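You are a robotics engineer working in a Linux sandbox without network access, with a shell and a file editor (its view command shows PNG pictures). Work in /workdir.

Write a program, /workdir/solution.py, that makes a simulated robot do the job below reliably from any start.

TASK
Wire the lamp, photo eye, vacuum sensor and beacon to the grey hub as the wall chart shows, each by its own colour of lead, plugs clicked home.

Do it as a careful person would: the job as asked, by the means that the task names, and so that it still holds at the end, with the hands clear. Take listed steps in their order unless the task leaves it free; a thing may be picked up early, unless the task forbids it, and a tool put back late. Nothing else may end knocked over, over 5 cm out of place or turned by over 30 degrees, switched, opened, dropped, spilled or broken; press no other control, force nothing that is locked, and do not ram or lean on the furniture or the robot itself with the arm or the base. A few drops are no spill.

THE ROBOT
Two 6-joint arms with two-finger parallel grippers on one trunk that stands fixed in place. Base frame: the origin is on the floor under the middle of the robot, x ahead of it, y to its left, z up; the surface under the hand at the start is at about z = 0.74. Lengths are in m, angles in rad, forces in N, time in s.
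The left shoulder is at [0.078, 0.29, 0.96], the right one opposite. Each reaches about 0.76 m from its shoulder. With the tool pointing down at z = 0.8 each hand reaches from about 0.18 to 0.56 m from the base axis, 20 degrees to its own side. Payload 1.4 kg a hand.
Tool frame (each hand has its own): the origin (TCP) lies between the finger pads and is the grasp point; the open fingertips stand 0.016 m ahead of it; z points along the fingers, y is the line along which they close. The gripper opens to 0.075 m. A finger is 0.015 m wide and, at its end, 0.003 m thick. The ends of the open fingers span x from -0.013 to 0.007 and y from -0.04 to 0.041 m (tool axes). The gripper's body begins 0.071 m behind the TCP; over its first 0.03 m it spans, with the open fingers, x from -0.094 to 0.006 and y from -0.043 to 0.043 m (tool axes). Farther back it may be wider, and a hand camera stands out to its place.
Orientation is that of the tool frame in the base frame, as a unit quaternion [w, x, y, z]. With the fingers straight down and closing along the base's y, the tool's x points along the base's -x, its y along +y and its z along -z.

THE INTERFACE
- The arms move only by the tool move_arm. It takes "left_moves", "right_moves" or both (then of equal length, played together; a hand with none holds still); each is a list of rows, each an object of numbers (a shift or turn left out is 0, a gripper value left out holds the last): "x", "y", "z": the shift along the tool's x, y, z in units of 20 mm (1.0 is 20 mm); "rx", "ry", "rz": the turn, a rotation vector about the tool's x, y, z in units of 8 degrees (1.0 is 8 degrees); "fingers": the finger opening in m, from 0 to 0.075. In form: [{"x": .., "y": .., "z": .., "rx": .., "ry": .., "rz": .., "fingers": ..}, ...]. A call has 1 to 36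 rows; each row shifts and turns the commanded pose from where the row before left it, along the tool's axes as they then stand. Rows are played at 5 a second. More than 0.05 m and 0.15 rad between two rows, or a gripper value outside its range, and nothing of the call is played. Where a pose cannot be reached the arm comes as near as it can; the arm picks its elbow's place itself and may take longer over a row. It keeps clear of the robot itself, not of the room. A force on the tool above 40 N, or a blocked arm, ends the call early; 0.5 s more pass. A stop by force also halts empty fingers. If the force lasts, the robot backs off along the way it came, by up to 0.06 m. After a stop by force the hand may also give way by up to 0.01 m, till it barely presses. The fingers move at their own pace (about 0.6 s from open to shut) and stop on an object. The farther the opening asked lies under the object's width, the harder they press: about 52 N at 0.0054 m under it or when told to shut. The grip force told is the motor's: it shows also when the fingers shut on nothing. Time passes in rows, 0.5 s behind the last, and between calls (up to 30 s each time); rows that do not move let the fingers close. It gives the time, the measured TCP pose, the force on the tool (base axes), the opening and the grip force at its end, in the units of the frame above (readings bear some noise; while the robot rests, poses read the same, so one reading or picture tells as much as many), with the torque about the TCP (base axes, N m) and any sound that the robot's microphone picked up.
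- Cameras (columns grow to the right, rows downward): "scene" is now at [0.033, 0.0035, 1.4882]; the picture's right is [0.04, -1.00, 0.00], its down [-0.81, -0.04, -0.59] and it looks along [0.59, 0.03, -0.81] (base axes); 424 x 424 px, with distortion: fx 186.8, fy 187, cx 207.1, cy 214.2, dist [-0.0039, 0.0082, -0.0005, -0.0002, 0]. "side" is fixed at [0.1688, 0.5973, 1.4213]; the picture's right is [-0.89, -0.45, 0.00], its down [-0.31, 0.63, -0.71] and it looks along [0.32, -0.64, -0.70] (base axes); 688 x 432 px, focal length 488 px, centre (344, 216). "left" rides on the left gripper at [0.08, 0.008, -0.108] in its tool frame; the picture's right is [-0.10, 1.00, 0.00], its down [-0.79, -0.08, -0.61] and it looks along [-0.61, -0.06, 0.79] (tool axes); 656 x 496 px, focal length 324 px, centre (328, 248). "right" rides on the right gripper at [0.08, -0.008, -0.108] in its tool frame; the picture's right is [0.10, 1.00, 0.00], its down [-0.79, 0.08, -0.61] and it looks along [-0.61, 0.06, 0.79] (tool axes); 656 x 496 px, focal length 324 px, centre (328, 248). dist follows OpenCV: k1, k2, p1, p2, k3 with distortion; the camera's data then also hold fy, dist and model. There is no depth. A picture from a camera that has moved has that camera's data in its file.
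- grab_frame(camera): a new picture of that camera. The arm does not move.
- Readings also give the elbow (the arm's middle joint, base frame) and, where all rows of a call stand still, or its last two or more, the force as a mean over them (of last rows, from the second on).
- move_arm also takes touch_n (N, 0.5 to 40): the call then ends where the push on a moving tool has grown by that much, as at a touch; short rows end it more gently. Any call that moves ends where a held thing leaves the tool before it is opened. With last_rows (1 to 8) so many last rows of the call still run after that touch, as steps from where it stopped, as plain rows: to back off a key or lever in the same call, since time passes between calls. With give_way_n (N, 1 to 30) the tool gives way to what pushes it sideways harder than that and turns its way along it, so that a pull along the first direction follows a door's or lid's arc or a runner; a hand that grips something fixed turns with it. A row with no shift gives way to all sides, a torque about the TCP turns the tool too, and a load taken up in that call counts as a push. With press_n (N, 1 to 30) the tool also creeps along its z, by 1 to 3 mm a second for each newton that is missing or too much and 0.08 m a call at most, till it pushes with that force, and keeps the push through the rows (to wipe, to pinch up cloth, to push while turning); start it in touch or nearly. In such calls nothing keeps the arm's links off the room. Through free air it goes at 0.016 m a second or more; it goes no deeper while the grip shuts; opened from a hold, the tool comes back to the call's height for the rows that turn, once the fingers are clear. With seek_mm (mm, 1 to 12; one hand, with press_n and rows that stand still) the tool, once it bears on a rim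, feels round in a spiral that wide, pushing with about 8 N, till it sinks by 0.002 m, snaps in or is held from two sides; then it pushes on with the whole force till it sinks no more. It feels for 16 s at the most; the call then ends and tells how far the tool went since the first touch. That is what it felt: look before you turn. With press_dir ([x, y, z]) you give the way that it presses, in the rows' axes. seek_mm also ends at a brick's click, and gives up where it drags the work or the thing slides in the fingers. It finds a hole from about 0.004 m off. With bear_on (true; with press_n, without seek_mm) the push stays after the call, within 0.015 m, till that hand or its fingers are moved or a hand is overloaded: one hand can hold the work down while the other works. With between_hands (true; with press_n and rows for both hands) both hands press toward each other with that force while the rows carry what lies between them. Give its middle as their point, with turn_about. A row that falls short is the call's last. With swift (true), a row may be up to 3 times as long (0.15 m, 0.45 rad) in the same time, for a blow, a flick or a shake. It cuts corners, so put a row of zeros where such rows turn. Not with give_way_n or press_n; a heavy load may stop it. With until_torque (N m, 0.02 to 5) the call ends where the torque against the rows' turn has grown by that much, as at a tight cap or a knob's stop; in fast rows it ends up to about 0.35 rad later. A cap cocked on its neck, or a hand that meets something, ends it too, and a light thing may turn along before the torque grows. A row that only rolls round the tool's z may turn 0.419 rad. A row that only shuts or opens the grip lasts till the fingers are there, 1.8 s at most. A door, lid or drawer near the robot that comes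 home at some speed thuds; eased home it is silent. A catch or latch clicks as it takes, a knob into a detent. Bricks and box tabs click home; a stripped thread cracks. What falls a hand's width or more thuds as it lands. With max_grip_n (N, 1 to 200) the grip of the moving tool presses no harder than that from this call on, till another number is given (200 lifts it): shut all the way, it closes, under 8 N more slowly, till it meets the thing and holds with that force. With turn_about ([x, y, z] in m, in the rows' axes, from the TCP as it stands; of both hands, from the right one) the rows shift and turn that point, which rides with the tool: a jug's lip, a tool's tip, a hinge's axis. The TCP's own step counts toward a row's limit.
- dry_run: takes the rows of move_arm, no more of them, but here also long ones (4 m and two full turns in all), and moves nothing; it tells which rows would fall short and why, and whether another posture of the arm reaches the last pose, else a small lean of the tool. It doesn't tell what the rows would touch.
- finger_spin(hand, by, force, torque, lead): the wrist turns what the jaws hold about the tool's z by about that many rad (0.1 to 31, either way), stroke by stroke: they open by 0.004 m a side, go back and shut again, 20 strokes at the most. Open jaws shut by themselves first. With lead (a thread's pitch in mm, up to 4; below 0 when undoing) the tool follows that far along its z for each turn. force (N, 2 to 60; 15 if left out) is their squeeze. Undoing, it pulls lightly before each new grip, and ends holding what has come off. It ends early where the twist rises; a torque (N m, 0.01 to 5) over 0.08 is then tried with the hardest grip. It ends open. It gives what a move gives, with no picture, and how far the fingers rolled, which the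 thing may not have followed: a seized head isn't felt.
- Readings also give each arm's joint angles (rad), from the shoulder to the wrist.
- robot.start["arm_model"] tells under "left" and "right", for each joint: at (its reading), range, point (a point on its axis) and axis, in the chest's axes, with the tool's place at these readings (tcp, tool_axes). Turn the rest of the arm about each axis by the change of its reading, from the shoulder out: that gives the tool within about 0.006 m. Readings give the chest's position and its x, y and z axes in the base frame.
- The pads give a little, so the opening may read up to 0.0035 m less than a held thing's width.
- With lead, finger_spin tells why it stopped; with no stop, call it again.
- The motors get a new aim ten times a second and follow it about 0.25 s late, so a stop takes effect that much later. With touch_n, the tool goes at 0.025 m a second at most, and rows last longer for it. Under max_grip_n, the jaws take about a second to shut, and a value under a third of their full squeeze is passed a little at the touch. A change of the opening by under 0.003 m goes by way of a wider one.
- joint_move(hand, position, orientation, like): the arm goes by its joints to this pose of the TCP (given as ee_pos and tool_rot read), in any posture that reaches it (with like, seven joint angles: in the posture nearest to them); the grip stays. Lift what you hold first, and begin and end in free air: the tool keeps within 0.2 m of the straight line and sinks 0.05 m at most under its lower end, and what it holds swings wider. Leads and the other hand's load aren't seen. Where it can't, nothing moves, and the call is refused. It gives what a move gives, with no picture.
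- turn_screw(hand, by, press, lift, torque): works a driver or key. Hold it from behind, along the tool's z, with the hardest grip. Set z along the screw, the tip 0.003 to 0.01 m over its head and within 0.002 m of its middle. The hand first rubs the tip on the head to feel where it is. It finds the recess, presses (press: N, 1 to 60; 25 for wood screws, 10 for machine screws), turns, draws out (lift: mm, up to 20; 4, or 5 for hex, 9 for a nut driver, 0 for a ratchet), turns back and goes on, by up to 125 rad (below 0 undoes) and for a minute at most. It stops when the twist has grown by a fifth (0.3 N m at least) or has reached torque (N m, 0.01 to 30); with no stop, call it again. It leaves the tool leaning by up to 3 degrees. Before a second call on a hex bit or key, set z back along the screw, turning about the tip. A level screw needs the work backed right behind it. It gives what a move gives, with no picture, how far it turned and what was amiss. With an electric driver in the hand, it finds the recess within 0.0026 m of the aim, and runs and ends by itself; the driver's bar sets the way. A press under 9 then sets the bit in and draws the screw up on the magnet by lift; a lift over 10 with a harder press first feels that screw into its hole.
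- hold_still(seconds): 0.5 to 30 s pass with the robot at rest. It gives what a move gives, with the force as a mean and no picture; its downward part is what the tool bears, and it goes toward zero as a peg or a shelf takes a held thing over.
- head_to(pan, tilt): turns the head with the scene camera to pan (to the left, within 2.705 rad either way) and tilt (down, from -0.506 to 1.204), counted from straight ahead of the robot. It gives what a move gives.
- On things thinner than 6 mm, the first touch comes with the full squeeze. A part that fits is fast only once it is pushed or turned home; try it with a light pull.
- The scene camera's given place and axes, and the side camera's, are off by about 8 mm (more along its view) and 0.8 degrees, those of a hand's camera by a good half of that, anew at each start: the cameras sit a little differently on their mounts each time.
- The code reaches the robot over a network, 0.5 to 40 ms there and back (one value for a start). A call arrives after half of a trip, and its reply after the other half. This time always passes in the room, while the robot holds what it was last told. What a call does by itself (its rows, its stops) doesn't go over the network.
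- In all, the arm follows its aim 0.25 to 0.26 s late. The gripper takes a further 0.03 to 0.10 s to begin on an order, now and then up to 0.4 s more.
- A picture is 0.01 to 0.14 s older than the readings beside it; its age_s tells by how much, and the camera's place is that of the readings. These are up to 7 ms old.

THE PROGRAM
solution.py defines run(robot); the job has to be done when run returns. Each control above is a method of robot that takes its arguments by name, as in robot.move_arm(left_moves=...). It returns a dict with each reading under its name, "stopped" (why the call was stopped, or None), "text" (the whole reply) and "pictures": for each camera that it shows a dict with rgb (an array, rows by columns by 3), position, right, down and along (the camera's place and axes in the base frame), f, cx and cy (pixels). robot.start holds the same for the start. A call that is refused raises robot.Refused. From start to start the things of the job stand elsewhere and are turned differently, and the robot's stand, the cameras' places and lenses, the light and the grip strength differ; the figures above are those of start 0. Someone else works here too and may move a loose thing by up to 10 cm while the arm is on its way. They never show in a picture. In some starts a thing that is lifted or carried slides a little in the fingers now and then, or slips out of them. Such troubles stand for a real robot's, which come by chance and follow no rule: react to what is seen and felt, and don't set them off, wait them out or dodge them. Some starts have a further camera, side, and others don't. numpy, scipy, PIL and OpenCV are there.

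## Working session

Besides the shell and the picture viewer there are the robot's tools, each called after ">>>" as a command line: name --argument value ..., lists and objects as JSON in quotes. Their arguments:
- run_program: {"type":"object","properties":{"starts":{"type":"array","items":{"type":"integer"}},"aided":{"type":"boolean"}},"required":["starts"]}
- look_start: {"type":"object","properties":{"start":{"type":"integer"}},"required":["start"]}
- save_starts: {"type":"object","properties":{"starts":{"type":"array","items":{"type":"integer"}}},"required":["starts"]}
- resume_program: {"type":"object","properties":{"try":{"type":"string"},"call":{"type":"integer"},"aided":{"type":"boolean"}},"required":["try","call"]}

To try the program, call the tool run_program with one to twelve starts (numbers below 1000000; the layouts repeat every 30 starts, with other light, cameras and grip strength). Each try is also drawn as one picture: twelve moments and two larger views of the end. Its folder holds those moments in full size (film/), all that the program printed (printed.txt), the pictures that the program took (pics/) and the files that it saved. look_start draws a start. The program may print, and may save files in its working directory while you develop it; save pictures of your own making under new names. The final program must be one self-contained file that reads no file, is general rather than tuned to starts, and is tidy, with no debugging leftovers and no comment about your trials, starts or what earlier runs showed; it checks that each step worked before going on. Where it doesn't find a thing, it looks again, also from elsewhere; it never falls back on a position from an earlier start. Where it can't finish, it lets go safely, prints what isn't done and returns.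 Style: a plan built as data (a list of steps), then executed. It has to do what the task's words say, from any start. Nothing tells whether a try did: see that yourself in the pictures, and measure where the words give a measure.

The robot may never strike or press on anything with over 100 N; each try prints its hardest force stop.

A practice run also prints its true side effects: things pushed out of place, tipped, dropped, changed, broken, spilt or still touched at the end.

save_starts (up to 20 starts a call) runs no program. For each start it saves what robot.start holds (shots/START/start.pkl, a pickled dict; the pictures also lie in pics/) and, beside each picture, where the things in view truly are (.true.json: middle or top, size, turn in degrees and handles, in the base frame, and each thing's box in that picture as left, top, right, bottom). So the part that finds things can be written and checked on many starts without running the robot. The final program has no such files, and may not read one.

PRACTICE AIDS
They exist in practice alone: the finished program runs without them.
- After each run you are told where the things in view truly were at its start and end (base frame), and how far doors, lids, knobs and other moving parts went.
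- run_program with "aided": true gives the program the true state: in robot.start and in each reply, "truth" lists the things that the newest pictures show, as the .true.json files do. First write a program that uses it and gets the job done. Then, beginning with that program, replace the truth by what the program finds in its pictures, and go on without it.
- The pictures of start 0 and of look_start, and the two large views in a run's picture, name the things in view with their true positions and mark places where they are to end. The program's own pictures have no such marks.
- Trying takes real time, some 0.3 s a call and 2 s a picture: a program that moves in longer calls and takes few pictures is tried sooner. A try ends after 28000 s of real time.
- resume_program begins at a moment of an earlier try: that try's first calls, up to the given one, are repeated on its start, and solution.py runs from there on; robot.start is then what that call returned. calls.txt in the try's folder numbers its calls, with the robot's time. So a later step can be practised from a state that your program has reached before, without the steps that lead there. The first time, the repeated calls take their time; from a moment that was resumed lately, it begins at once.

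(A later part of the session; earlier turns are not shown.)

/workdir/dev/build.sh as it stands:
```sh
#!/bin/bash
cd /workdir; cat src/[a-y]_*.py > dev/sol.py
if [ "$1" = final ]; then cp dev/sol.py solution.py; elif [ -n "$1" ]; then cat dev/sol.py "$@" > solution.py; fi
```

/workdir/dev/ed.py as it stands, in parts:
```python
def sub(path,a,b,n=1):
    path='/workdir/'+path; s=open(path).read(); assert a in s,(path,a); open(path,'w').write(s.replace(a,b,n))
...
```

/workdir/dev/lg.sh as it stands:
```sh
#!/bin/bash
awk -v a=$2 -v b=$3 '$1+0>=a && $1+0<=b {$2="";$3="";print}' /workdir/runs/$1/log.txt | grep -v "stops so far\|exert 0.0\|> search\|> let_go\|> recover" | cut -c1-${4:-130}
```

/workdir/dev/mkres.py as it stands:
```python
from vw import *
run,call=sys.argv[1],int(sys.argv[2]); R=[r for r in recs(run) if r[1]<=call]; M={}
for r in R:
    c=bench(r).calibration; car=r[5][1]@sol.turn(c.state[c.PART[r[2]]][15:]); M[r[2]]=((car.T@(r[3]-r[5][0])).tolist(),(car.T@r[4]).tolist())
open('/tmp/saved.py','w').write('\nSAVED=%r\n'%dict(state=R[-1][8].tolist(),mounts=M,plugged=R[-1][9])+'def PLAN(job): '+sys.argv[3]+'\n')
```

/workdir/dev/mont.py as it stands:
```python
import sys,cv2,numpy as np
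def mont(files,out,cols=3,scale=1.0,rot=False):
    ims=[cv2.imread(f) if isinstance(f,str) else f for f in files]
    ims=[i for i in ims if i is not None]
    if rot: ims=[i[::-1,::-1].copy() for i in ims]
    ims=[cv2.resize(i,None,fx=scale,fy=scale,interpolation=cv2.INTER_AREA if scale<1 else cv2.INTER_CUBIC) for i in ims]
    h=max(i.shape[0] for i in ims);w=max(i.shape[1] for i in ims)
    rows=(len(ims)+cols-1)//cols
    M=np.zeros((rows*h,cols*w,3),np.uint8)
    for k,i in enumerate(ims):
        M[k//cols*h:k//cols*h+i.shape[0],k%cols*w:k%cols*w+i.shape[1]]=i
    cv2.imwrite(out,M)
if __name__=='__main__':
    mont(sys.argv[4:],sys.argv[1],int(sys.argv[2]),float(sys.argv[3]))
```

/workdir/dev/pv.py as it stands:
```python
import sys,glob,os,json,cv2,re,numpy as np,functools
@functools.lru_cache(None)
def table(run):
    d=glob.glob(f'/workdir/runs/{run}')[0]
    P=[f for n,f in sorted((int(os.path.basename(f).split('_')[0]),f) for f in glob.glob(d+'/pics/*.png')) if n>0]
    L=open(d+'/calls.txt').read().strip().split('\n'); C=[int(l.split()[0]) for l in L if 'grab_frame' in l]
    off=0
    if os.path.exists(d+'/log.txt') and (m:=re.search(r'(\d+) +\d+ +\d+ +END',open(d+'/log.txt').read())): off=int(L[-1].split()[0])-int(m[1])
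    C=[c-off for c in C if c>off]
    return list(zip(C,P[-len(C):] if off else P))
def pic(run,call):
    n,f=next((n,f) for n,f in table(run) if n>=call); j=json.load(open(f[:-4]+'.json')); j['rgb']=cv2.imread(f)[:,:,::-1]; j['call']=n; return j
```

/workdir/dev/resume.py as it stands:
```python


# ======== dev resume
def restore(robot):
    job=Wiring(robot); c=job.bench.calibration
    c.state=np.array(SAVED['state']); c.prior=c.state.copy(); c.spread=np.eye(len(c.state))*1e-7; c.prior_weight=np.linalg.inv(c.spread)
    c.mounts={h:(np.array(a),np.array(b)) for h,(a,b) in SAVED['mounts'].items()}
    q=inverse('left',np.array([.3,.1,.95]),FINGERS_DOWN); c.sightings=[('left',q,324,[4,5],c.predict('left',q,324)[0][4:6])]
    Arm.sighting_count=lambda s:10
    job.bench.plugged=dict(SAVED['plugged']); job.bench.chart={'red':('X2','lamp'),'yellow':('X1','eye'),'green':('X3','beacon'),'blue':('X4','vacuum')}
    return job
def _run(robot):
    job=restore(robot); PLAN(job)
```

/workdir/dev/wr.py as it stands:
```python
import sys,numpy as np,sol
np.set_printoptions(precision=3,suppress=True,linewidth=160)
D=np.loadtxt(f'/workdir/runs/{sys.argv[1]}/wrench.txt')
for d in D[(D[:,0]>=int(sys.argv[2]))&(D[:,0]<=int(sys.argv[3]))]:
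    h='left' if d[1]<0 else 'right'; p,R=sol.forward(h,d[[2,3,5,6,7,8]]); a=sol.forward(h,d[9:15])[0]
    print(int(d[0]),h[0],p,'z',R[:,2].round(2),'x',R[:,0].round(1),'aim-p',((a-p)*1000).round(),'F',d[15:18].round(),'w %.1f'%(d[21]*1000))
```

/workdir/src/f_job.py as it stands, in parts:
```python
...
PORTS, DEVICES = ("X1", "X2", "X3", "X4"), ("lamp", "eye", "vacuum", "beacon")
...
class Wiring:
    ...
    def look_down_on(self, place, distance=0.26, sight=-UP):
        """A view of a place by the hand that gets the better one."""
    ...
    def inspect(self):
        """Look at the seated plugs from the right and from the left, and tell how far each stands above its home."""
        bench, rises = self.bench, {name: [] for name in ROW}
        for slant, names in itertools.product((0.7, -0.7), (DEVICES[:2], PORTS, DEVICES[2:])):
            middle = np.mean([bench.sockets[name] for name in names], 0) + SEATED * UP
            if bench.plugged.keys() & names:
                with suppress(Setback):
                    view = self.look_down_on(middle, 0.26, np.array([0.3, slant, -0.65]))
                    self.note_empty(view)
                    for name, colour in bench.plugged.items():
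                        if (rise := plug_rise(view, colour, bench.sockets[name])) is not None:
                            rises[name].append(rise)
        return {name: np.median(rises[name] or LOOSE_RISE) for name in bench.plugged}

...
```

>>> resume_program --try "051_start312" --call 683

```text
start 312: the program ran to its end; ended at 1046 s after 46 calls; force stops 0; side effects: none; picture: runs/053_start312/film.png
truly, at the start (base frame, m): yellow lead middle [0.341, -0.115, 0.742]; yellow plug middle [0.383, 0.01, 0.747], turned -23.0 degrees; yellow plug middle [0.343, 0.021, 0.747], turned -73.0 degrees; red lead middle [0.382, 0.263, 0.744]; red plug middle [0.368, 0.127, 0.747], turned 173.0 degrees; red plug middle [0.333, 0.14, 0.747], turned 165.0 degrees; green lead middle [0.431, 0.202, 0.742]; green plug middle [0.511, 0.093, 0.747], turned -165.0 degrees; green plug middle [0.473, 0.074, 0.747], turned 44.0 degrees; blue lead middle [0.46, -0.207, 0.742]; blue plug middle [0.473, -0.072, 0.747], turned -9.0 degrees; blue plug middle [0.431, -0.075, 0.747], turned -166.0 degrees
truly, at the end (base frame, m): yellow lead middle [0.344, 0.186, 0.808]; yellow plug middle [0.275, 0.255, 0.796], turned 121.0 degrees; yellow plug middle [0.275, 0.145, 0.788], turned 107.0 degrees; red lead middle [0.272, 0.229, 0.825]; red plug middle [0.275, 0.095, 0.788], turned -170.0 degrees; red plug middle [0.275, 0.37, 0.796], turned -106.0 degrees; green lead middle [0.299, -0.097, 0.785]; green plug middle [0.275, -0.237, 0.786], turned 152.0 degrees; green plug middle [0.274, 0.045, 0.788], turned -106.0 degrees; blue lead middle [0.339, -0.103, 0.803]; blue plug middle [0.275, -0.005, 0.788], turned 53.0 degrees; blue plug middle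 [0.275, -0.12, 0.792], turned 108.0 degrees
```

```bash
cd /workdir; dev/lg.sh $(ls runs | tail -1) 0 200 | grep -v "fit share\| cal " | head -80; cd dev; python3 mkres.py 051_start324 683 "a=job.arm('left'); a.held=a.gripped=plug_in_hand('blue',0,-0.002); job.attempt(job.advance,'blue',{'X4':0}); job.look_down_on(job.bench.hub)"; cd ..; dev/build.sh dev/hook.py dev/resume.py /tmp/saved.py
```

```text
0   > inspect
2   rise red 0.373 -0.5 [ 0.4 0.5 -0.8]
2   rise yellow 0.148 -0.4 [ 0.4 -0.2 -0.9]
2   rise yellow 0.258 -1.6 [ 0.4 0.2 -0.9]
5   rise red 0.099 -1.1 [ 0.4 0.5 -0.8]
5   rise green 0.049 6.0 [ 0.4 0.4 -0.8]
5   rise yellow 0.148 -0.3 [ 0.4 0.6 -0.7]
5   rise blue -0.001 -1.6 [ 0.4 0.2 -0.9]
10   rise red 0.372 -1.0 [ 0.4 -0.2 -0.9]
10   rise yellow 0.258 -1.0 [ 0.4 -0.5 -0.8]
12   rise red 0.099 -0.6 [ 0. -0.5 -0.9]
12   rise green 0.049 4.0 [ 0. -0.6 -0.8]
12   rise blue -0.001 -0.1 [ 0. -0.7 -0.7]
14   rise green -0.233 -1.0 [ 0. -0.7 -0.7]
14   rises lamp -0.8 X2 -0.9 X3 5.0 beacon -1.0 X1 -0.3 eye -1.3 vacuum 1.7 X4 -0.8
14   > press_again X3
22   grip left w 13.4 F [-1.4 1. 1.7] at [0.276 0.05 0.81 ] z [-0.01 -0.01 -1. ]
23   exert -11.0 F [-0.8 0.3 8.2] pin [ 0. -0. 2.9] tilt 1.2
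24   exert -20.0 F [ 0.6 0. 15.1] pin [-0.9 -0.4 -2.2] tilt 1.1
25   exert -27.0 F [ 0.6 0.1 24. ] pin [-1.4 0.3 -3.2] tilt 1.2
29   > inspect
30   anchor left lag 5.2 moved [-0.1 -0.5 -0.2]
32   rise red 0.372 -0.5 [ 0.4 0.6 -0.8]
32   rise yellow 0.258 -1.5 [ 0.4 0.2 -0.9]
35   rise red 0.099 -1.0 [ 0.4 0.5 -0.8]
35   rise yellow 0.148 -0.1 [ 0.4 0.6 -0.7]
35   rise blue -0.001 -0.4 [ 0.4 0.2 -0.9]
35   rise green 0.049 -1.6 [ 0.4 0.4 -0.8]
40   rise red 0.372 -1.3 [ 0.4 -0.2 -0.9]
40   rise yellow 0.258 -1.0 [ 0.4 -0.5 -0.8]
42   rise red 0.099 -0.6 [ 0. -0.5 -0.9]
42   rise blue -0.001 -0.8 [ 0. -0.7 -0.7]
42   rise green 0.049 -0.5 [ 0. -0.6 -0.8]
44   rise green -0.233 -0.5 [ 0. -0.7 -0.7]
44   rises lamp -0.9 X2 -0.8 beacon -0.5 X1 -0.1 eye -1.2 vacuum 1.7 X4 -0.6 X3 -1.1
46   END [] {'lamp': 'red', 'X2': 'red', 'beacon': 'green', 'X1': 'yellow', 'eye': 'yellow', 'vacuum': 'blue', 'X4': 'blue', 'X3':
46   [[ -1. -0.6 -0.3 -0.1 0.1 0.3 0.7 0.9]
[   74.6 25. -25. -74.9 -189.5 -307. ]
[   -0. -0. 0. -0.3 3.3 -2.7]]
```

>>> resume_program --try "051_start324" --call 683

```text
start 324: the program ran to its end; ended at 1088 s after 45 calls; force stops 0; side effects: none; picture: runs/054_start324/film.png
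truly, at the start (base frame, m): yellow lead middle [0.435, -0.109, 0.742]; yellow plug middle [0.48, 0.014, 0.747], turned -28.0 degrees; yellow plug middle [0.441, 0.028, 0.747], turned -71.0 degrees; red lead middle [0.437, 0.248, 0.742]; red plug middle [0.476, 0.122, 0.747], turned -176.0 degrees; red plug middle [0.436, 0.111, 0.747], turned 22.0 degrees; green lead middle [0.592, 0.324, 0.742]; green plug middle [0.612, 0.19, 0.747], turned 172.0 degrees; green plug middle [0.57, 0.191, 0.747], turned 22.0 degrees; blue lead middle [0.605, -0.063, 0.742]; blue plug middle [0.594, 0.071, 0.747], turned 1.0 degrees; blue plug middle [0.553, 0.062, 0.747], turned -156.0 degrees
truly, at the end (base frame, m): yellow lead middle [0.358, 0.308, 0.808]; yellow plug middle [0.375, 0.305, 0.796], turned -148.0 degrees; yellow plug middle [0.375, 0.195, 0.788], turned 5.0 degrees; red lead middle [0.399, 0.308, 0.794]; red plug middle [0.375, 0.42, 0.796], turned -83.0 degrees; red plug middle [0.375, 0.145, 0.788], turned -171.0 degrees; green lead middle [0.363, -0.025, 0.801]; green plug middle [0.375, -0.188, 0.786], turned -138.0 degrees; green plug middle [0.375, 0.095, 0.788], turned -118.0 degrees; blue lead middle [0.469, 0.08, 0.766]; blue plug middle [0.639, 0.092, 0.747], turned 108.0 degrees; blue plug middle [0.375, 0.045, 0.788], turned 128.0 degrees
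```

```bash
cd /workdir; dev/lg.sh $(ls runs | tail -1) 0 200 | grep -v "fit share\| cal " | head -60
```

```text
0   > seat left X4 .
4   held left a -0.1 s -2.0 off 0.9 w 12.7
6   held left a -0.1 s -1.9 off 0.9 w 12.7
11   exert -11.0 F [-0.2 0.7 9. ] pin [0.4 1. 1.6] tilt 0.4
12   exert -20.0 F [ 1.6 -0.2 19.7] pin [ 0.1 1.3 -0.9] tilt 0.6
13   exert -27.0 F [ 1.2 0.8 26.3] pin [-2.4 2.5 -3.3] tilt 1.5
16   rub F [-1.8 1.9 4.6] pin [-0.3 -0.1 1.8]
17   exert -11.0 F [ 0.2 0.4 10.9] pin [0.2 0.8 1. ] tilt 0.5
18   exert -20.0 F [ 0.4 0.8 19.7] pin [-0.3 0.9 -1. ] tilt 0.7
19   exert -27.0 F [ 0.5 1.3 27. ] pin [-2.4 2.3 -3.4] tilt 1.6
22   anchor left lag 19.4 moved [ 1.2 -0.5 -0.7]
22   > wipe left 0.0
32   held left a -0.3 s -1.9 off 0.8 w 12.7
37   exert -11.0 F [ 1.6 -0.8 8.7] pin [0.1 0.8 1.5] tilt 0.4
38   TEXT ['heard: snap']
38   exert -20.0 F [ 0.2 0.5 16.8] pin [-0.3 1.3 -4. ] tilt 0.5
43   anchor left lag 9.5 moved [ 0.5 -0.1 0.2]
45   END [('blue', 'vacuum')] {'X2': 'red', 'lamp': 'red', 'X3': 'green', 'beacon': 'green', 'X1': 'yellow', 'eye': 'yellow', 'X4'
45   [[ 3.7 2.3 0.9 0.3 -0.3 -1. -2.4 -3.8]
[   74.8 24.9 -24.9 -74.8 -189.5 -307.2]
[   -0.1 0. -0. 0. 4. -2. ]]
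```

```bash
cd /workdir/dev; cat > e.py <<'E'
from ed import *
sub('src/f_job.py','for slant, names in itertools.product((0.7, -0.7), (DEVICES','for way, names in itertools.product((1, -1), (DEVICES')
sub('src/f_job.py','self.look_down_on(middle, 0.26, np.array([0.3, slant, -0.65]))','self.look_down_on(middle - [0, 0.035 * way, 0], 0.26, np.array([0.2, 0.8 * way, -0.55]))')
E
python3 e.py; cd ..; dev/batch.sh; cd dev; python3 smoke.py 2>&1 | tail -2
```

```text
2058 lines; longest 130
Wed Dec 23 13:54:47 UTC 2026
 4 red    p0 x 0.269 0l>lamp   a -1  97>  69 c 70 | 1r>X2     a -1 151> 270 c256 S 201| apex  -4 z  -2 near  -7 gap  51 n126 the plug has turned in the fingers; [6]
```

>>> run_program --starts '[339,346,348,353,355,357,359,341,331,347,354,337]'

```text
start 339: the program ran to its end; ended at 827 s after 610 calls; force stops 0; side effects: none; picture: runs/055_start339/film.png
truly, at the start (base frame, m): yellow lead middle [0.387, -0.295, 0.742]; yellow plug middle [0.43, -0.169, 0.747], turned -23.0 degrees; yellow plug middle [0.389, -0.158, 0.747], turned -74.0 degrees; red lead middle [0.431, 0.236, 0.742]; red plug middle [0.422, 0.102, 0.747], turned 134.0 degrees; red plug middle [0.381, 0.111, 0.747], turned 17.0 degrees; green lead middle [0.51, 0.185, 0.742]; green plug middle [0.543, 0.054, 0.747], turned 178.0 degrees; green plug middle [0.501, 0.05, 0.747], turned 27.0 degrees; blue lead middle [0.587, -0.256, 0.742]; blue plug middle [0.552, -0.125, 0.747], turned 11.0 degrees; blue plug middle [0.513, -0.142, 0.747], turned -145.0 degrees
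truly, at the end (base frame, m): yellow lead middle [0.394, 0.088, 0.797]; yellow plug middle [0.325, 0.045, 0.788], turned 105.0 degrees; yellow plug middle [0.325, 0.154, 0.797], turned 157.0 degrees; red lead middle [0.325, 0.13, 0.821]; red plug middle [0.324, -0.005, 0.788], turned 157.0 degrees; red plug middle [0.325, 0.27, 0.796], turned -107.0 degrees; green lead middle [0.341, -0.212, 0.782]; green plug middle [0.325, -0.338, 0.786], turned -127.0 degrees; green plug middle [0.326, -0.056, 0.789], turned -97.0 degrees; blue lead middle [0.389, -0.199, 0.804]; blue plug middle [0.325, -0.105, 0.788], turned 60.0 degrees; blue plug middle [0.325, -0.22, 0.792], turned 97.0 degrees

start 346: the program ran to its end; ended at 960 s after 672 calls; force stops 0; side effects: none; picture: runs/055_start346/film.png
truly, at the start (base frame, m): yellow lead middle [0.383, -0.224, 0.742]; yellow plug middle [0.428, -0.103, 0.747], turned -34.0 degrees; yellow plug middle [0.389, -0.087, 0.747], turned -65.0 degrees; red lead middle [0.427, 0.121, 0.742]; red plug middle [0.434, -0.014, 0.747], turned 154.0 degrees; red plug middle [0.393, -0.01, 0.747], turned 12.0 degrees; green lead middle [0.578, 0.269, 0.742]; green plug middle [0.538, 0.138, 0.747], turned 145.0 degrees; green plug middle [0.503, 0.16, 0.747], turned -23.0 degrees; blue lead middle [0.574, -0.211, 0.742]; blue plug middle [0.535, -0.081, 0.747], turned 12.0 degrees; blue plug middle [0.497, -0.099, 0.747], turned -144.0 degrees
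truly, at the end (base frame, m): yellow lead middle [0.401, 0.127, 0.816]; yellow plug middle [0.325, 0.205, 0.796], turned 88.0 degrees; yellow plug middle [0.325, 0.095, 0.788], turned 118.0 degrees; red lead middle [0.342, 0.19, 0.801]; red plug middle [0.324, 0.045, 0.788], turned 107.0 degrees; red plug middle [0.325, 0.32, 0.796], turned -104.0 degrees; green lead middle [0.341, -0.156, 0.806]; green plug middle [0.325, -0.288, 0.786], turned 136.0 degrees; green plug middle [0.326, -0.006, 0.789], turned -101.0 degrees; blue lead middle [0.391, -0.15, 0.806]; blue plug middle [0.325, -0.056, 0.788], turned 70.0 degrees; blue plug middle [0.325, -0.169, 0.792], turned 94.0 degrees

start 348: the program ran to its end; ended at 753 s after 541 calls; force stops 0; side effects: none; picture: runs/055_start348/film.png
truly, at the start (base frame, m): yellow lead middle [0.439, -0.177, 0.742]; yellow plug middle [0.434, -0.042, 0.747], turned -6.0 degrees; yellow plug middle [0.393, -0.05, 0.747], turned -91.0 degrees; red lead middle [0.387, 0.237, 0.742]; red plug middle [0.416, 0.105, 0.747], turned 163.0 degrees; red plug middle [0.374, 0.103, 0.747], turned 21.0 degrees; green lead middle [0.554, 0.201, 0.742]; green plug middle [0.511, 0.074, 0.747], turned 145.0 degrees; green plug middle [0.474, 0.093, 0.747], turned -5.0 degrees; blue lead middle [0.519, -0.211, 0.742]; blue plug middle [0.555, -0.081, 0.747], turned -20.0 degrees; blue plug middle [0.513, -0.076, 0.747], turned -176.0 degrees
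truly, at the end (base frame, m): yellow lead middle [0.339, 0.171, 0.822]; yellow plug middle [0.325, 0.205, 0.796], turned 150.0 degrees; yellow plug middle [0.324, 0.095, 0.789], turned 103.0 degrees; red lead middle [0.319, 0.176, 0.817]; red plug middle [0.325, 0.045, 0.788], turned -141.0 degrees; red plug middle [0.325, 0.32, 0.796], turned -113.0 degrees; green lead middle [0.325, -0.162, 0.811]; green plug middle [0.325, -0.288, 0.786], turned -162.0 degrees; green plug middle [0.326, -0.005, 0.789], turned -111.0 degrees; blue lead middle [0.383, -0.149, 0.806]; blue plug middle [0.325, -0.055, 0.788], turned -21.0 degrees; blue plug middle [0.325, -0.17, 0.792], turned 110.0 degrees

start 353: the program ran to its end; ended at 754 s after 540 calls; force stops 0; side effects: none; picture: runs/055_start353/film.png
truly, at the start (base frame, m): yellow lead middle [0.421, -0.095, 0.742]; yellow plug middle [0.437, 0.039, 0.747], turned -37.0 degrees; yellow plug middle [0.395, 0.037, 0.747], turned -73.0 degrees; red lead middle [0.444, 0.255, 0.745]; red plug middle [0.427, 0.122, 0.747], turned -12.0 degrees; red plug middle [0.38, 0.142, 0.747], turned 147.0 degrees; green lead middle [0.494, 0.234, 0.744]; green plug middle [0.551, 0.11, 0.747], turned 18.0 degrees; green plug middle [0.509, 0.101, 0.747], turned 15.0 degrees; blue lead middle [0.48, -0.161, 0.742]; blue plug middle [0.522, -0.032, 0.747], turned -19.0 degrees; blue plug middle [0.48, -0.025, 0.747], turned -180.0 degrees
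truly, at the end (base frame, m): yellow lead middle [0.398, 0.186, 0.826]; yellow plug middle [0.325, 0.254, 0.796], turned 62.0 degrees; yellow plug middle [0.325, 0.145, 0.788], turned 49.0 degrees; red lead middle [0.333, 0.227, 0.798]; red plug middle [0.325, 0.37, 0.796], turned 91.0 degrees; red plug middle [0.325, 0.095, 0.788], turned 42.0 degrees; green lead middle [0.326, -0.109, 0.803]; green plug middle [0.325, -0.238, 0.786], turned 135.0 degrees; green plug middle [0.325, 0.045, 0.789], turned -103.0 degrees; blue lead middle [0.39, -0.097, 0.803]; blue plug middle [0.325, -0.005, 0.789], turned 49.0 degrees; blue plug middle [0.325, -0.12, 0.792], turned 108.0 degrees

start 355: the program ran to its end; ended at 824 s after 595 calls; force stops 0; side effects: none; picture: runs/055_start355/film.png
truly, at the start (base frame, m): yellow lead middle [0.425, -0.118, 0.752]; yellow plug middle [0.455, 0.01, 0.747], turned 169.0 degrees; yellow plug middle [0.417, 0.016, 0.747], turned -178.0 degrees; red lead middle [0.472, 0.277, 0.742]; red plug middle [0.486, 0.142, 0.747], turned 157.0 degrees; red plug middle [0.444, 0.145, 0.747], turned 15.0 degrees; green lead middle [0.634, 0.282, 0.742]; green plug middle [0.597, 0.151, 0.747], turned 145.0 degrees; green plug middle [0.561, 0.173, 0.747], turned -22.0 degrees; blue lead middle [0.474, -0.079, 0.75]; blue plug middle [0.547, 0.038, 0.747], turned 147.0 degrees; blue plug middle [0.514, 0.037, 0.747], turned 171.0 degrees
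truly, at the end (base frame, m): yellow lead middle [0.366, 0.181, 0.819]; yellow plug middle [0.375, 0.305, 0.796], turned 20.0 degrees; yellow plug middle [0.375, 0.195, 0.788], turned -78.0 degrees; red lead middle [0.409, 0.309, 0.796]; red plug middle [0.375, 0.42, 0.796], turned -107.0 degrees; red plug middle [0.375, 0.145, 0.788], turned -156.0 degrees; green lead middle [0.323, -0.027, 0.816]; green plug middle [0.375, -0.188, 0.786], turned -111.0 degrees; green plug middle [0.375, 0.095, 0.788], turned -39.0 degrees; blue lead middle [0.342, 0.028, 0.836]; blue plug middle [0.375, -0.07, 0.792], turned 71.0 degrees; blue plug middle [0.375, 0.045, 0.788], turned 167.0 degrees

start 357: the program ran to its end; ended at 875 s after 644 calls; force stops 0; side effects: none; picture: runs/055_start357/film.png
truly, at the start (base frame, m): yellow lead middle [0.386, -0.08, 0.742]; yellow plug middle [0.435, 0.04, 0.747], turned -35.0 degrees; yellow plug middle [0.397, 0.057, 0.747], turned -68.0 degrees; red lead middle [0.436, 0.336, 0.744]; red plug middle [0.421, 0.202, 0.747], turned 168.0 degrees; red plug middle [0.38, 0.213, 0.747], turned 162.0 degrees; green lead middle [0.504, 0.288, 0.742]; green plug middle [0.558, 0.163, 0.747], turned -169.0 degrees; green plug middle [0.517, 0.157, 0.747], turned 14.0 degrees; blue lead middle [0.585, -0.106, 0.742]; blue plug middle [0.554, 0.026, 0.747], turned 9.0 degrees; blue plug middle [0.515, 0.01, 0.747], turned -147.0 degrees
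truly, at the end (base frame, m): yellow lead middle [0.403, 0.191, 0.834]; yellow plug middle [0.325, 0.256, 0.797], turned 115.0 degrees; yellow plug middle [0.325, 0.145, 0.789], turned 95.0 degrees; red lead middle [0.333, 0.206, 0.821]; red plug middle [0.326, 0.095, 0.791], turned 169.0 degrees; red plug middle [0.325, 0.369, 0.797], turned -90.0 degrees; green lead middle [0.306, -0.087, 0.798]; green plug middle [0.325, -0.238, 0.786], turned -66.0 degrees; green plug middle [0.325, 0.045, 0.788], turned -13.0 degrees; blue lead middle [0.383, -0.101, 0.804]; blue plug middle [0.325, -0.12, 0.792], turned 101.0 degrees; blue plug middle [0.325, -0.005, 0.788], turned 176.0 degrees

start 359: the program ran to its end; ended at 741 s after 557 calls; force stops 0; side effects: none; picture: runs/055_start359/film.png
truly, at the start (base frame, m): yellow lead middle [0.289, -0.219, 0.742]; yellow plug middle [0.306, -0.09, 0.747], turned -7.0 degrees; yellow plug middle [0.276, -0.085, 0.747], turned -27.0 degrees; red lead middle [0.323, 0.248, 0.743]; red plug middle [0.321, 0.113, 0.747], turned 170.0 degrees; red plug middle [0.281, 0.12, 0.747], turned 165.0 degrees; green lead middle [0.378, 0.25, 0.743]; green plug middle [0.422, 0.123, 0.747], turned 12.0 degrees; green plug middle [0.38, 0.115, 0.747], turned 13.0 degrees; blue lead middle [0.349, -0.101, 0.742]; blue plug middle [0.373, 0.032, 0.747], turned -22.0 degrees; blue plug middle [0.331, 0.033, 0.747], turned -161.0 degrees
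truly, at the end (base frame, m): yellow lead middle [0.3, 0.12, 0.814]; yellow plug middle [0.225, 0.204, 0.797], turned 77.0 degrees; yellow plug middle [0.225, 0.095, 0.788], turned 109.0 degrees; red lead middle [0.241, 0.175, 0.809]; red plug middle [0.225, 0.044, 0.789], turned 83.0 degrees; red plug middle [0.225, 0.32, 0.797], turned -98.0 degrees; green lead middle [0.222, -0.11, 0.812]; green plug middle [0.224, -0.005, 0.788], turned 161.0 degrees; green plug middle [0.226, -0.287, 0.786], turned 12.0 degrees; blue lead middle [0.286, -0.141, 0.807]; blue plug middle [0.225, -0.055, 0.788], turned -45.0 degrees; blue plug middle [0.225, -0.169, 0.793], turned 101.0 degrees

start 341: the program ran to its end; ended at 838 s after 635 calls; force stops 0; side effects: none; picture: runs/055_start341/film.png
truly, at the start (base frame, m): yellow lead middle [0.332, -0.144, 0.745]; yellow plug middle [0.307, -0.012, 0.747], turned 13.0 degrees; yellow plug middle [0.267, -0.032, 0.747], turned 50.0 degrees; red lead middle [0.348, 0.199, 0.744]; red plug middle [0.325, 0.068, 0.747], turned -15.0 degrees; red plug middle [0.289, 0.077, 0.747], turned -22.0 degrees; green lead middle [0.412, 0.319, 0.743]; green plug middle [0.437, 0.184, 0.747], turned 170.0 degrees; green plug middle [0.401, 0.188, 0.748], turned -22.0 degrees; blue lead middle [0.394, -0.042, 0.742]; blue plug middle [0.444, 0.083, 0.747], turned -43.0 degrees; blue plug middle [0.403, 0.094, 0.747], turned -157.0 degrees
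truly, at the end (base frame, m): yellow lead middle [0.293, 0.183, 0.799]; yellow plug middle [0.225, 0.145, 0.789], turned -76.0 degrees; yellow plug middle [0.224, 0.254, 0.797], turned -144.0 degrees; red lead middle [0.221, 0.204, 0.841]; red plug middle [0.225, 0.094, 0.788], turned 60.0 degrees; red plug middle [0.225, 0.369, 0.797], turned 38.0 degrees; green lead middle [0.213, -0.061, 0.834]; green plug middle [0.224, 0.044, 0.789], turned -5.0 degrees; green plug middle [0.226, -0.237, 0.787], turned -9.0 degrees; blue lead middle [0.286, -0.089, 0.808]; blue plug middle [0.225, -0.005, 0.789], turned -52.0 degrees; blue plug middle [0.225, -0.12, 0.792], turned 105.0 degrees

start 331: the program ran to its end; ended at 742 s after 568 calls; force stops 0; side effects: none; picture: runs/055_start331/film.png
truly, at the start (base frame, m): yellow lead middle [0.299, -0.244, 0.742]; yellow plug middle [0.337, -0.114, 0.747], turned -24.0 degrees; yellow plug middle [0.295, -0.109, 0.747], turned -109.0 degrees; red lead middle [0.343, 0.211, 0.742]; red plug middle [0.333, 0.076, 0.747], turned 134.0 degrees; red plug middle [0.292, 0.086, 0.747], turned 16.0 degrees; green lead middle [0.42, 0.247, 0.742]; green plug middle [0.43, 0.113, 0.747], turned 168.0 degrees; green plug middle [0.389, 0.116, 0.747], turned 17.0 degrees; blue lead middle [0.452, -0.166, 0.742]; blue plug middle [0.427, -0.033, 0.747], turned 7.0 degrees; blue plug middle [0.387, -0.047, 0.747], turned -149.0 degrees
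truly, at the end (base frame, m): yellow lead middle [0.295, 0.09, 0.799]; yellow plug middle [0.224, 0.155, 0.797], turned 32.0 degrees; yellow plug middle [0.224, 0.045, 0.788], turned 85.0 degrees; red lead middle [0.249, 0.145, 0.798]; red plug middle [0.225, -0.005, 0.788], turned 95.0 degrees; red plug middle [0.225, 0.27, 0.796], turned -83.0 degrees; green lead middle [0.235, -0.178, 0.812]; green plug middle [0.224, -0.338, 0.787], turned 131.0 degrees; green plug middle [0.224, -0.055, 0.79], turned -31.0 degrees; blue lead middle [0.265, -0.208, 0.798]; blue plug middle [0.225, -0.22, 0.793], turned 99.0 degrees; blue plug middle [0.225, -0.105, 0.788], turned -86.0 degrees

start 347: the program ran to its end; ended at 943 s after 687 calls; force stops 0; side effects: none; picture: runs/055_start347/film.png
truly, at the start (base frame, m): yellow lead middle [0.291, -0.187, 0.742]; yellow plug middle [0.341, -0.064, 0.747], turned -27.0 degrees; yellow plug middle [0.301, -0.05, 0.747], turned -76.0 degrees; red lead middle [0.317, 0.305, 0.742]; red plug middle [0.343, 0.172, 0.747], turned 23.0 degrees; red plug middle [0.3, 0.173, 0.747], turned 28.0 degrees; green lead middle [0.345, 0.178, 0.743]; green plug middle [0.33, 0.039, 0.747], turned -10.0 degrees; green plug middle [0.293, 0.059, 0.747], turned -9.0 degrees; blue lead middle [0.444, -0.15, 0.742]; blue plug middle [0.453, -0.015, 0.747], turned -8.0 degrees; blue plug middle [0.411, -0.019, 0.747], turned -164.0 degrees
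truly, at the end (base frame, m): yellow lead middle [0.296, 0.182, 0.806]; yellow plug middle [0.225, 0.255, 0.797], turned 49.0 degrees; yellow plug middle [0.225, 0.145, 0.788], turned 106.0 degrees; red lead middle [0.217, 0.239, 0.819]; red plug middle [0.225, 0.37, 0.796], turned -91.0 degrees; red plug middle [0.225, 0.095, 0.788], turned -112.0 degrees; green lead middle [0.244, -0.096, 0.803]; green plug middle [0.224, -0.238, 0.787], turned 130.0 degrees; green plug middle [0.224, 0.045, 0.789], turned -80.0 degrees; blue lead middle [0.289, -0.099, 0.804]; blue plug middle [0.225, -0.004, 0.788], turned 64.0 degrees; blue plug middle [0.225, -0.12, 0.792], turned 91.0 degrees

start 354: the program ran to its end; ended at 863 s after 619 calls; force stops 0; side effects: none; picture: runs/055_start354/film.png
truly, at the start (base frame, m): yellow lead middle [0.435, -0.109, 0.742]; yellow plug middle [0.48, 0.014, 0.747], turned -28.0 degrees; yellow plug middle [0.441, 0.028, 0.747], turned -71.0 degrees; red lead middle [0.437, 0.248, 0.742]; red plug middle [0.476, 0.122, 0.747], turned -176.0 degrees; red plug middle [0.436, 0.111, 0.747], turned 22.0 degrees; green lead middle [0.592, 0.324, 0.742]; green plug middle [0.612, 0.19, 0.747], turned 172.0 degrees; green plug middle [0.57, 0.191, 0.747], turned 22.0 degrees; blue lead middle [0.605, -0.063, 0.742]; blue plug middle [0.594, 0.071, 0.747], turned 1.0 degrees; blue plug middle [0.553, 0.062, 0.747], turned -156.0 degrees
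truly, at the end (base frame, m): yellow lead middle [0.448, 0.259, 0.814]; yellow plug middle [0.375, 0.305, 0.796], turned 54.0 degrees; yellow plug middle [0.375, 0.195, 0.788], turned 18.0 degrees; red lead middle [0.419, 0.299, 0.8]; red plug middle [0.375, 0.42, 0.796], turned -141.0 degrees; red plug middle [0.375, 0.146, 0.789], turned -171.0 degrees; green lead middle [0.315, -0.036, 0.819]; green plug middle [0.375, -0.188, 0.786], turned -132.0 degrees; green plug middle [0.375, 0.095, 0.788], turned 1.0 degrees; blue lead middle [0.364, -0.071, 0.807]; blue plug middle [0.375, -0.07, 0.792], turned -37.0 degrees; blue plug middle [0.375, 0.045, 0.788], turned 167.0 degrees

start 337: the program ran to its end; ended at 823 s after 611 calls; force stops 1, the hardest at 40 N; side effects: none; picture: runs/055_start337/film.png
truly, at the start (base frame, m): yellow lead middle [0.351, -0.171, 0.742]; yellow plug middle [0.373, -0.038, 0.747], turned -17.0 degrees; yellow plug middle [0.331, -0.038, 0.747], turned -102.0 degrees; red lead middle [0.326, 0.279, 0.742]; red plug middle [0.368, 0.162, 0.747], turned -160.0 degrees; red plug middle [0.331, 0.141, 0.747], turned 46.0 degrees; green lead middle [0.414, 0.305, 0.742]; green plug middle [0.454, 0.176, 0.747], turned -179.0 degrees; green plug middle [0.413, 0.17, 0.747], turned 31.0 degrees; blue lead middle [0.453, -0.131, 0.742]; blue plug middle [0.517, -0.012, 0.747], turned -32.0 degrees; blue plug middle [0.477, 0.002, 0.747], turned 172.0 degrees
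truly, at the end (base frame, m): yellow lead middle [0.34, 0.134, 0.799]; yellow plug middle [0.275, 0.205, 0.796], turned 14.0 degrees; yellow plug middle [0.275, 0.095, 0.788], turned 108.0 degrees; red lead middle [0.295, 0.185, 0.803]; red plug middle [0.275, 0.045, 0.788], turned 83.0 degrees; red plug middle [0.275, 0.32, 0.796], turned -116.0 degrees; green lead middle [0.279, -0.163, 0.81]; green plug middle [0.275, -0.288, 0.786], turned 160.0 degrees; green plug middle [0.275, -0.006, 0.789], turned -96.0 degrees; blue lead middle [0.346, -0.144, 0.811]; blue plug middle [0.275, -0.054, 0.788], turned 81.0 degrees; blue plug middle [0.275, -0.17, 0.792], turned 102.0 degrees
```

```bash
cd /workdir; cp -r src src_v13; python3 dev/sm.py '055_*'; grep -h "rises" runs/055_*/log.txt | cut -c18-
```

```text
055_start331 
  67 red: Pr111 H Sllam.* Pr111 H SlX2.* 
  164 green: Pr111 H SlX3.* Pl-70/s3.0 DOWN Pl-105 H Srbea.* 
  285 yellow: Pr-105 H SlX1.* tw Pr-90/s14.5 H Sleye.* tw 
  385 blue: P DRAGr90/s0.0 Pl111 H Srvac.* tw Pr-70/s-6.0 DOWN Pl111 H SrX4.* tw T I 
  END 568 calls 742s real 1129s missing [] 
055_start337 
  67 red: Pr111 H Sllam.* Pr111 H SlX2.* 
  168 green: Pr111 H SlX3.* Pl-70/s-6.0 DOWN Pl-70/s3.0 DOWN Pl-105 !266:[green plug is no longer where it was] Pl-90 H Srbea.* 
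  314 yellow: Pl111 H SrX1.* Pr-70/s-6.0 DOWN Pr-90 H Sleye.* tw 
  440 blue: Pl111 H Srvac.* Pl111 <511 stopped in row 1 (left hand): the force on the too> !511:[stopped in row 1 (left hand): force on tool ] Pl-90/s14.5 H SrX4.* T I REPRESS. 
  END 611 calls 823s real 1157s missing [] 
055_start339 
  73 red: Pr111 H Sllam.* Pr111 H SlX2.* 
  165 green: Pr111 H SlX3.* P DRAGr-110/s0.0 Pr90/s-6.0 DOWN Pl-90 H Srbea.* 
  319 yellow: Pl111 H SrX1.* Pl-70/s-6.0 DOWN Pl-90 H Sreye*. tw 
  452 blue: Pl125 H Srvac.* P DRAGr-90/s0.0 Pl111 H SrX4.* T I 
  END 610 calls 827s real 1158s missing [] 
055_start341 
  73 red: Pr111 H Sllam.* Pr111 H SlX2.* 
  176 green: Pr-105 H SlX3.* Pl-105 H Srbea.* 
  270 yellow: Pr-105 H SlX1.* tw Pl-70/s3.0 DOWN Pl-90/s3.0 DOWN Pr-90 H Sleye.* tw 
  442 blue: Pl-105 H Srvac.* tw Pl111 H SrX4.* tw T tw I REPRESS. 
  END 635 calls 838s real 1335s missing [] 
055_start346 
  65 red: Pr111 H Sllam.* Pr111 H SlX2.* 
  170 green: Pr125 H SlX3.* Pl-55/s-6.0 DOWN Pl-70/s-6.0 DOWN Pl-90/s14.5 !265:[green plug is no longer where it was] Pr-70/s3.0 DOWN P !290:[green plug is no longer where it was] Pr-70/s3.0 DOWN Pl-90/s14.5 H Srbea.* 
  353 yellow: Pl-105 H SrX1.* tw Pl-70/s-6.0 DOWN Pl-70/s-6.0 DOWN Pl-70/s3.0 DOWN Pl-70/s3.0 DOWN Pr-90 H Sleye.* tw 
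  539 blue: Pl111 H Srvac.* Pl-105 H SrX4.* T I 
  END 672 calls 960s real 1328s missing [] 
055_start347 
  76 green: Pr111 H SlX3.* Pl-90/s-6.0 DOWN Pl-90/s-6.0 DOWN Pl-105 H Srbea.* 
  206 red: P DRAGl-90/s0.0 Pr111 !235:[right hand is held back] Pr111 H Sllam.* P DRAGl-90/s0.0 Pr111 H SlX2.* 
  360 yellow: Pr-105 H SlX1.* <403 left OOR> tw Pl-90/s-6.0 DOWN Pr-90 !440:[right hand is held back] Pl-90/s-6.0 DOWN Pr-90 H Sleye.* tw 
  522 blue: Pl111 H Srvac.* P DRAGl90/s0.0 Pl111 H SrX4.* tw T I 
  END 687 calls 943s real 1327s missing [] 
055_start348 
  67 red: Pr111 H Sllam.* Pr111 H SlX2.* 
  175 green: Pr111 H SlX3..* Pl-90 H <259 heard: thud> <268 heard: thud> Srbea.* 
  286 yellow: Pl111 H SrX1.* tw Pr90/s-6.0 DOWN Pr111 H Sleye.* tw 
  406 blue: Pl111 H Srvac.* Pl111 H SrX4.* T I 
  END 541 calls 753s real 1089s missing [] 
055_start353 
  65 red: Pr111 H Sllam.* Pl-90 H SrX2.* 
  156 green: Pr-105 H SlX3.* Pl-70/s-6.0 DOWN Pl-90 H Srbea.* 
  271 yellow: Pr-90 H SlX1.* tw Pl-90/s3.0 DOWN Pl-90/s3.0 DOWN Pr-105 H Sleye.* 
  404 blue: Pl-105 H Srvac.* Pl111 H SrX4.* T I 
  END 540 calls 754s real 1089s missing [] 
055_start354 
  65 red: Pr111 H SlX2.* Pr111 !127:[right hand is held back] Pl-90/s-6.0 DOWN Pr111 H Sllam.* 
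  202 green: Pl-105 H SrX3.* P DRAGl-90/s0.0 Pl-105 H Srbea.* 
  317 yellow: Pl90/s-6.0 DOWN Pl90/s3.0 DOWN Pr111 H SlX1.* Pl90/s3.0 !416:[fingers did not close on yellow plug alone] Pr111 H Sleye.* 
  463 blue: Pl111 H SrX4.* Pl-90 !532:[fingers did not close on blue plug alone] Pl-70/s-6.0 DOWN Pl-105 H Srvac.* T I 
  END 619 calls 863s real 1231s missing [] 
055_start355 
  63 red: Pr111 H !99:[left fingers did not close on plug alone] H SlX2.* Pr111 !145:[right hand is held back] Pr111/s14.5 H Sllam.* 
  204 green: Pl-105 H SrX3.* Pl-70/s-6.0 DOWN Pl-90 H Srbea.* 
  322 yellow: Pl90/s-6.0 DOWN Pr111 H SlX1.* Pl-90/s-6.0 DOWN Pr-105 H Sleye.* 
  465 blue: Pl-70/s3.0 DOWN Pl-105 H SrX4.* Pl-105 H Srvac.* T I 
  END 595 calls 824s real 1297s missing [] 
055_start357 
  63 red: Pr125 !77:[fingers did not close on red plug alone] Pl90/s-6.0 DOWN Pr111 !107:[fingers have come down on something] Pr111/s14.5 H Sllam.* Pr125 H SlX2.* 
  215 green: Pl-90 H SrX3.* Pl-70/s-6.0 DOWN Pl-70/s3.0 DOWN Pl-90 H Srbea.* 
  363 yellow: Pl-90 H SrX1.* tw Pl-90/s3.0 DOWN Pr-105 H Sleye..* 
  492 blue: Pl111 !500:[fingers have come down on something] Pl111 H Srvac.* Pl111 H SrX4.* T I 
  END 644 calls 875s real 1243s missing [] 
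055_start359 
  75 red: Pr111 H Sllam.*. Pl-70/s-6.0 DOWN Pr111 H SlX2.* 
  192 green: Pr-90 H SlX3.* Pl-90 H Srbea.* 
  286 yellow: Pr-105 H SlX1.* tw Pr-105 H Sleye.* tw 
  388 blue: Pl111 H Srvac.* tw Pl-105 H SrX4.* tw T I REPRESS. 
  END 557 calls 740s real 1198s missing [] 
 rises lamp -0.8 X2 0.2 X3 0.6 beacon 0.2 X1 -0.6 eye -0.4 vacuum 0.6 X4 -0.8
 rises lamp -0.7 X2 2.0 X3 0.5 beacon -0.3 X1 0.3 eye -0.1 vacuum 0.4 X4 1.7
 rises lamp -1.0 X2 -0.1 X3 -0.4 beacon -1.4 X1 -1.2 eye -0.8 vacuum -0.5 X4 -0.1
 rises X2 1.7 X3 -0.6 beacon 2.5 X1 -0.6 eye -1.2 vacuum -0.5 X4 -1.1 lamp 0.3
 rises lamp -1.0 X2 0.2 X3 0.6 beacon -0.5 X1 -0.6 eye -0.5 vacuum -2.0 X4 -1.4
 rises X3 -0.1 beacon -0.2 lamp 0.1 X2 -0.3 X1 -0.5 eye -0.0 vacuum 0.4 X4 0.9
 rises lamp -0.9 X2 -0.3 X3 -0.6 beacon -1.3 X1 -1.2 eye -1.3 vacuum -0.5 X4 -0.9
 rises lamp -1.1 X2 -0.4 X3 0.1 beacon -1.0 X1 -0.8 eye -1.0 vacuum -0.4 X4 0.1
 rises X2 -0.1 lamp -0.8 X3 -0.2 beacon -0.7 X1 -1.7 eye -0.7 X4 -1.9 vacuum -0.6
 rises X2 0.1 lamp -0.9 X3 0.2 beacon -0.8 X1 0.0 eye -0.8 X4 -1.3 vacuum -0.3
 rises lamp -0.4 X2 1.1 X3 0.2 beacon -0.5 X1 -0.3 eye -0.5 vacuum 0.0 X4 1.5
 rises lamp 0.6 X2 1.7 X3 1.6 beacon 1.9 X1 -0.3 eye -0.2 vacuum 0.3 X4 -1.3
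```

```bash
cd /workdir; dev/lg.sh 055_start357 205 215 | grep -v fit; dev/lg.sh 055_start357 625 650 | grep "rise red 0.0\|rise red 0.1\|inspect"; dev/lg.sh 055_start331 200 222 | grep exert; dev/lg.sh 055_start337 503 513 170| grep -v fit; cd dev; python3 wr.py 055_start337 506 512; cat > mz.py <<'E'
import cv2,sys,numpy as np
from pv import pic,table
from mont import mont
ims=[]
for a in sys.argv[3:]:
    if '_' in a: run=a; C=[c for c,f in table(run)]; continue
    c=next(n for n in C if n>=int(a)); im=pic(run,c)['rgb'][:380,:,::-1].copy(); cv2.putText(im,run+' %d'%c,(3,18),0,.6,(255,0,255),2); ims.append(im)
mont(ims,'/tmp/m.png',int(sys.argv[1]),float(sys.argv[2]))
E
python3 mz.py 3 0.72 055_start357 630 633 640 055_start348 257 260 264
```

```text
210   exert -11.0 F [ 0.7 -0.2 8.5] pin [-1.6 1.1 2.1] tilt 0.5
211   TEXT ['heard: snap']
211   exert -20.0 F [ 1. 0.7 17. ] pin [-3.5 1.2 -3.6] tilt 0.7
215   > connect green X3 beacon
215   > pick green {'X3': 0, 'beacon': 5}
628   > inspect
633   rise red 0.114 1.9 [ 0. 0.7 -0.7]
640   rise red 0.114 0.3 [-0. -0.6 -0.8]
214   exert -11.0 F [ 0.1 -0.6 8.2] pin [-0.7 1.1 4.3] tilt 0.5
215   exert -20.0 F [ 1.3 -2.4 17.7] pin [-2. 1.7 -1.8] tilt 0.7
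511   TEXT ['stopped in row 1 (left hand): the force on the tool passed its limit at 40 N (the readings are from after the stop); the commanded pose is now the measured o
506 l [0.509 0.024 0.759] z [ 0.11 -0.41 -0.91] x [ 0.4  0.9 -0.3] aim-p [ 1. -5. -4.] F [-2.  1.  0.] w 26.6
507 l [0.511 0.019 0.759] z [ 0.12 -0.41 -0.9 ] x [ 0.4  0.9 -0.3] aim-p [ 1. -4. -5.] F [-3.  2.  1.] w 26.6
508 l [0.511 0.019 0.758] z [ 0.12 -0.41 -0.9 ] x [ 0.4  0.9 -0.3] aim-p [ 1. -4. -7.] F [-4.  4.  3.] w 26.7
509 l [0.511 0.019 0.759] z [ 0.12 -0.41 -0.9 ] x [ 0.4  0.9 -0.3] aim-p [  1.  -4. -13.] F [-4.  3.  5.] w 26.7
510 l [0.511 0.019 0.758] z [ 0.12 -0.41 -0.9 ] x [ 0.4  0.9 -0.3] aim-p [  1.  -4. -17.] F [-4.  4.  7.] w 26.7
511 l [0.513 0.018 0.757] z [ 0.13 -0.41 -0.9 ] x [ 0.4  0.9 -0.3] aim-p [ -1.  -3. -16.] F [-5.  4.  7.] w 12.9
512 l [0.518 0.016 0.76 ] z [ 0.14 -0.42 -0.9 ] x [ 0.4  0.9 -0.3] aim-p [-4.  2. -2.] F [-0.  0.  1.] w 29.8
```

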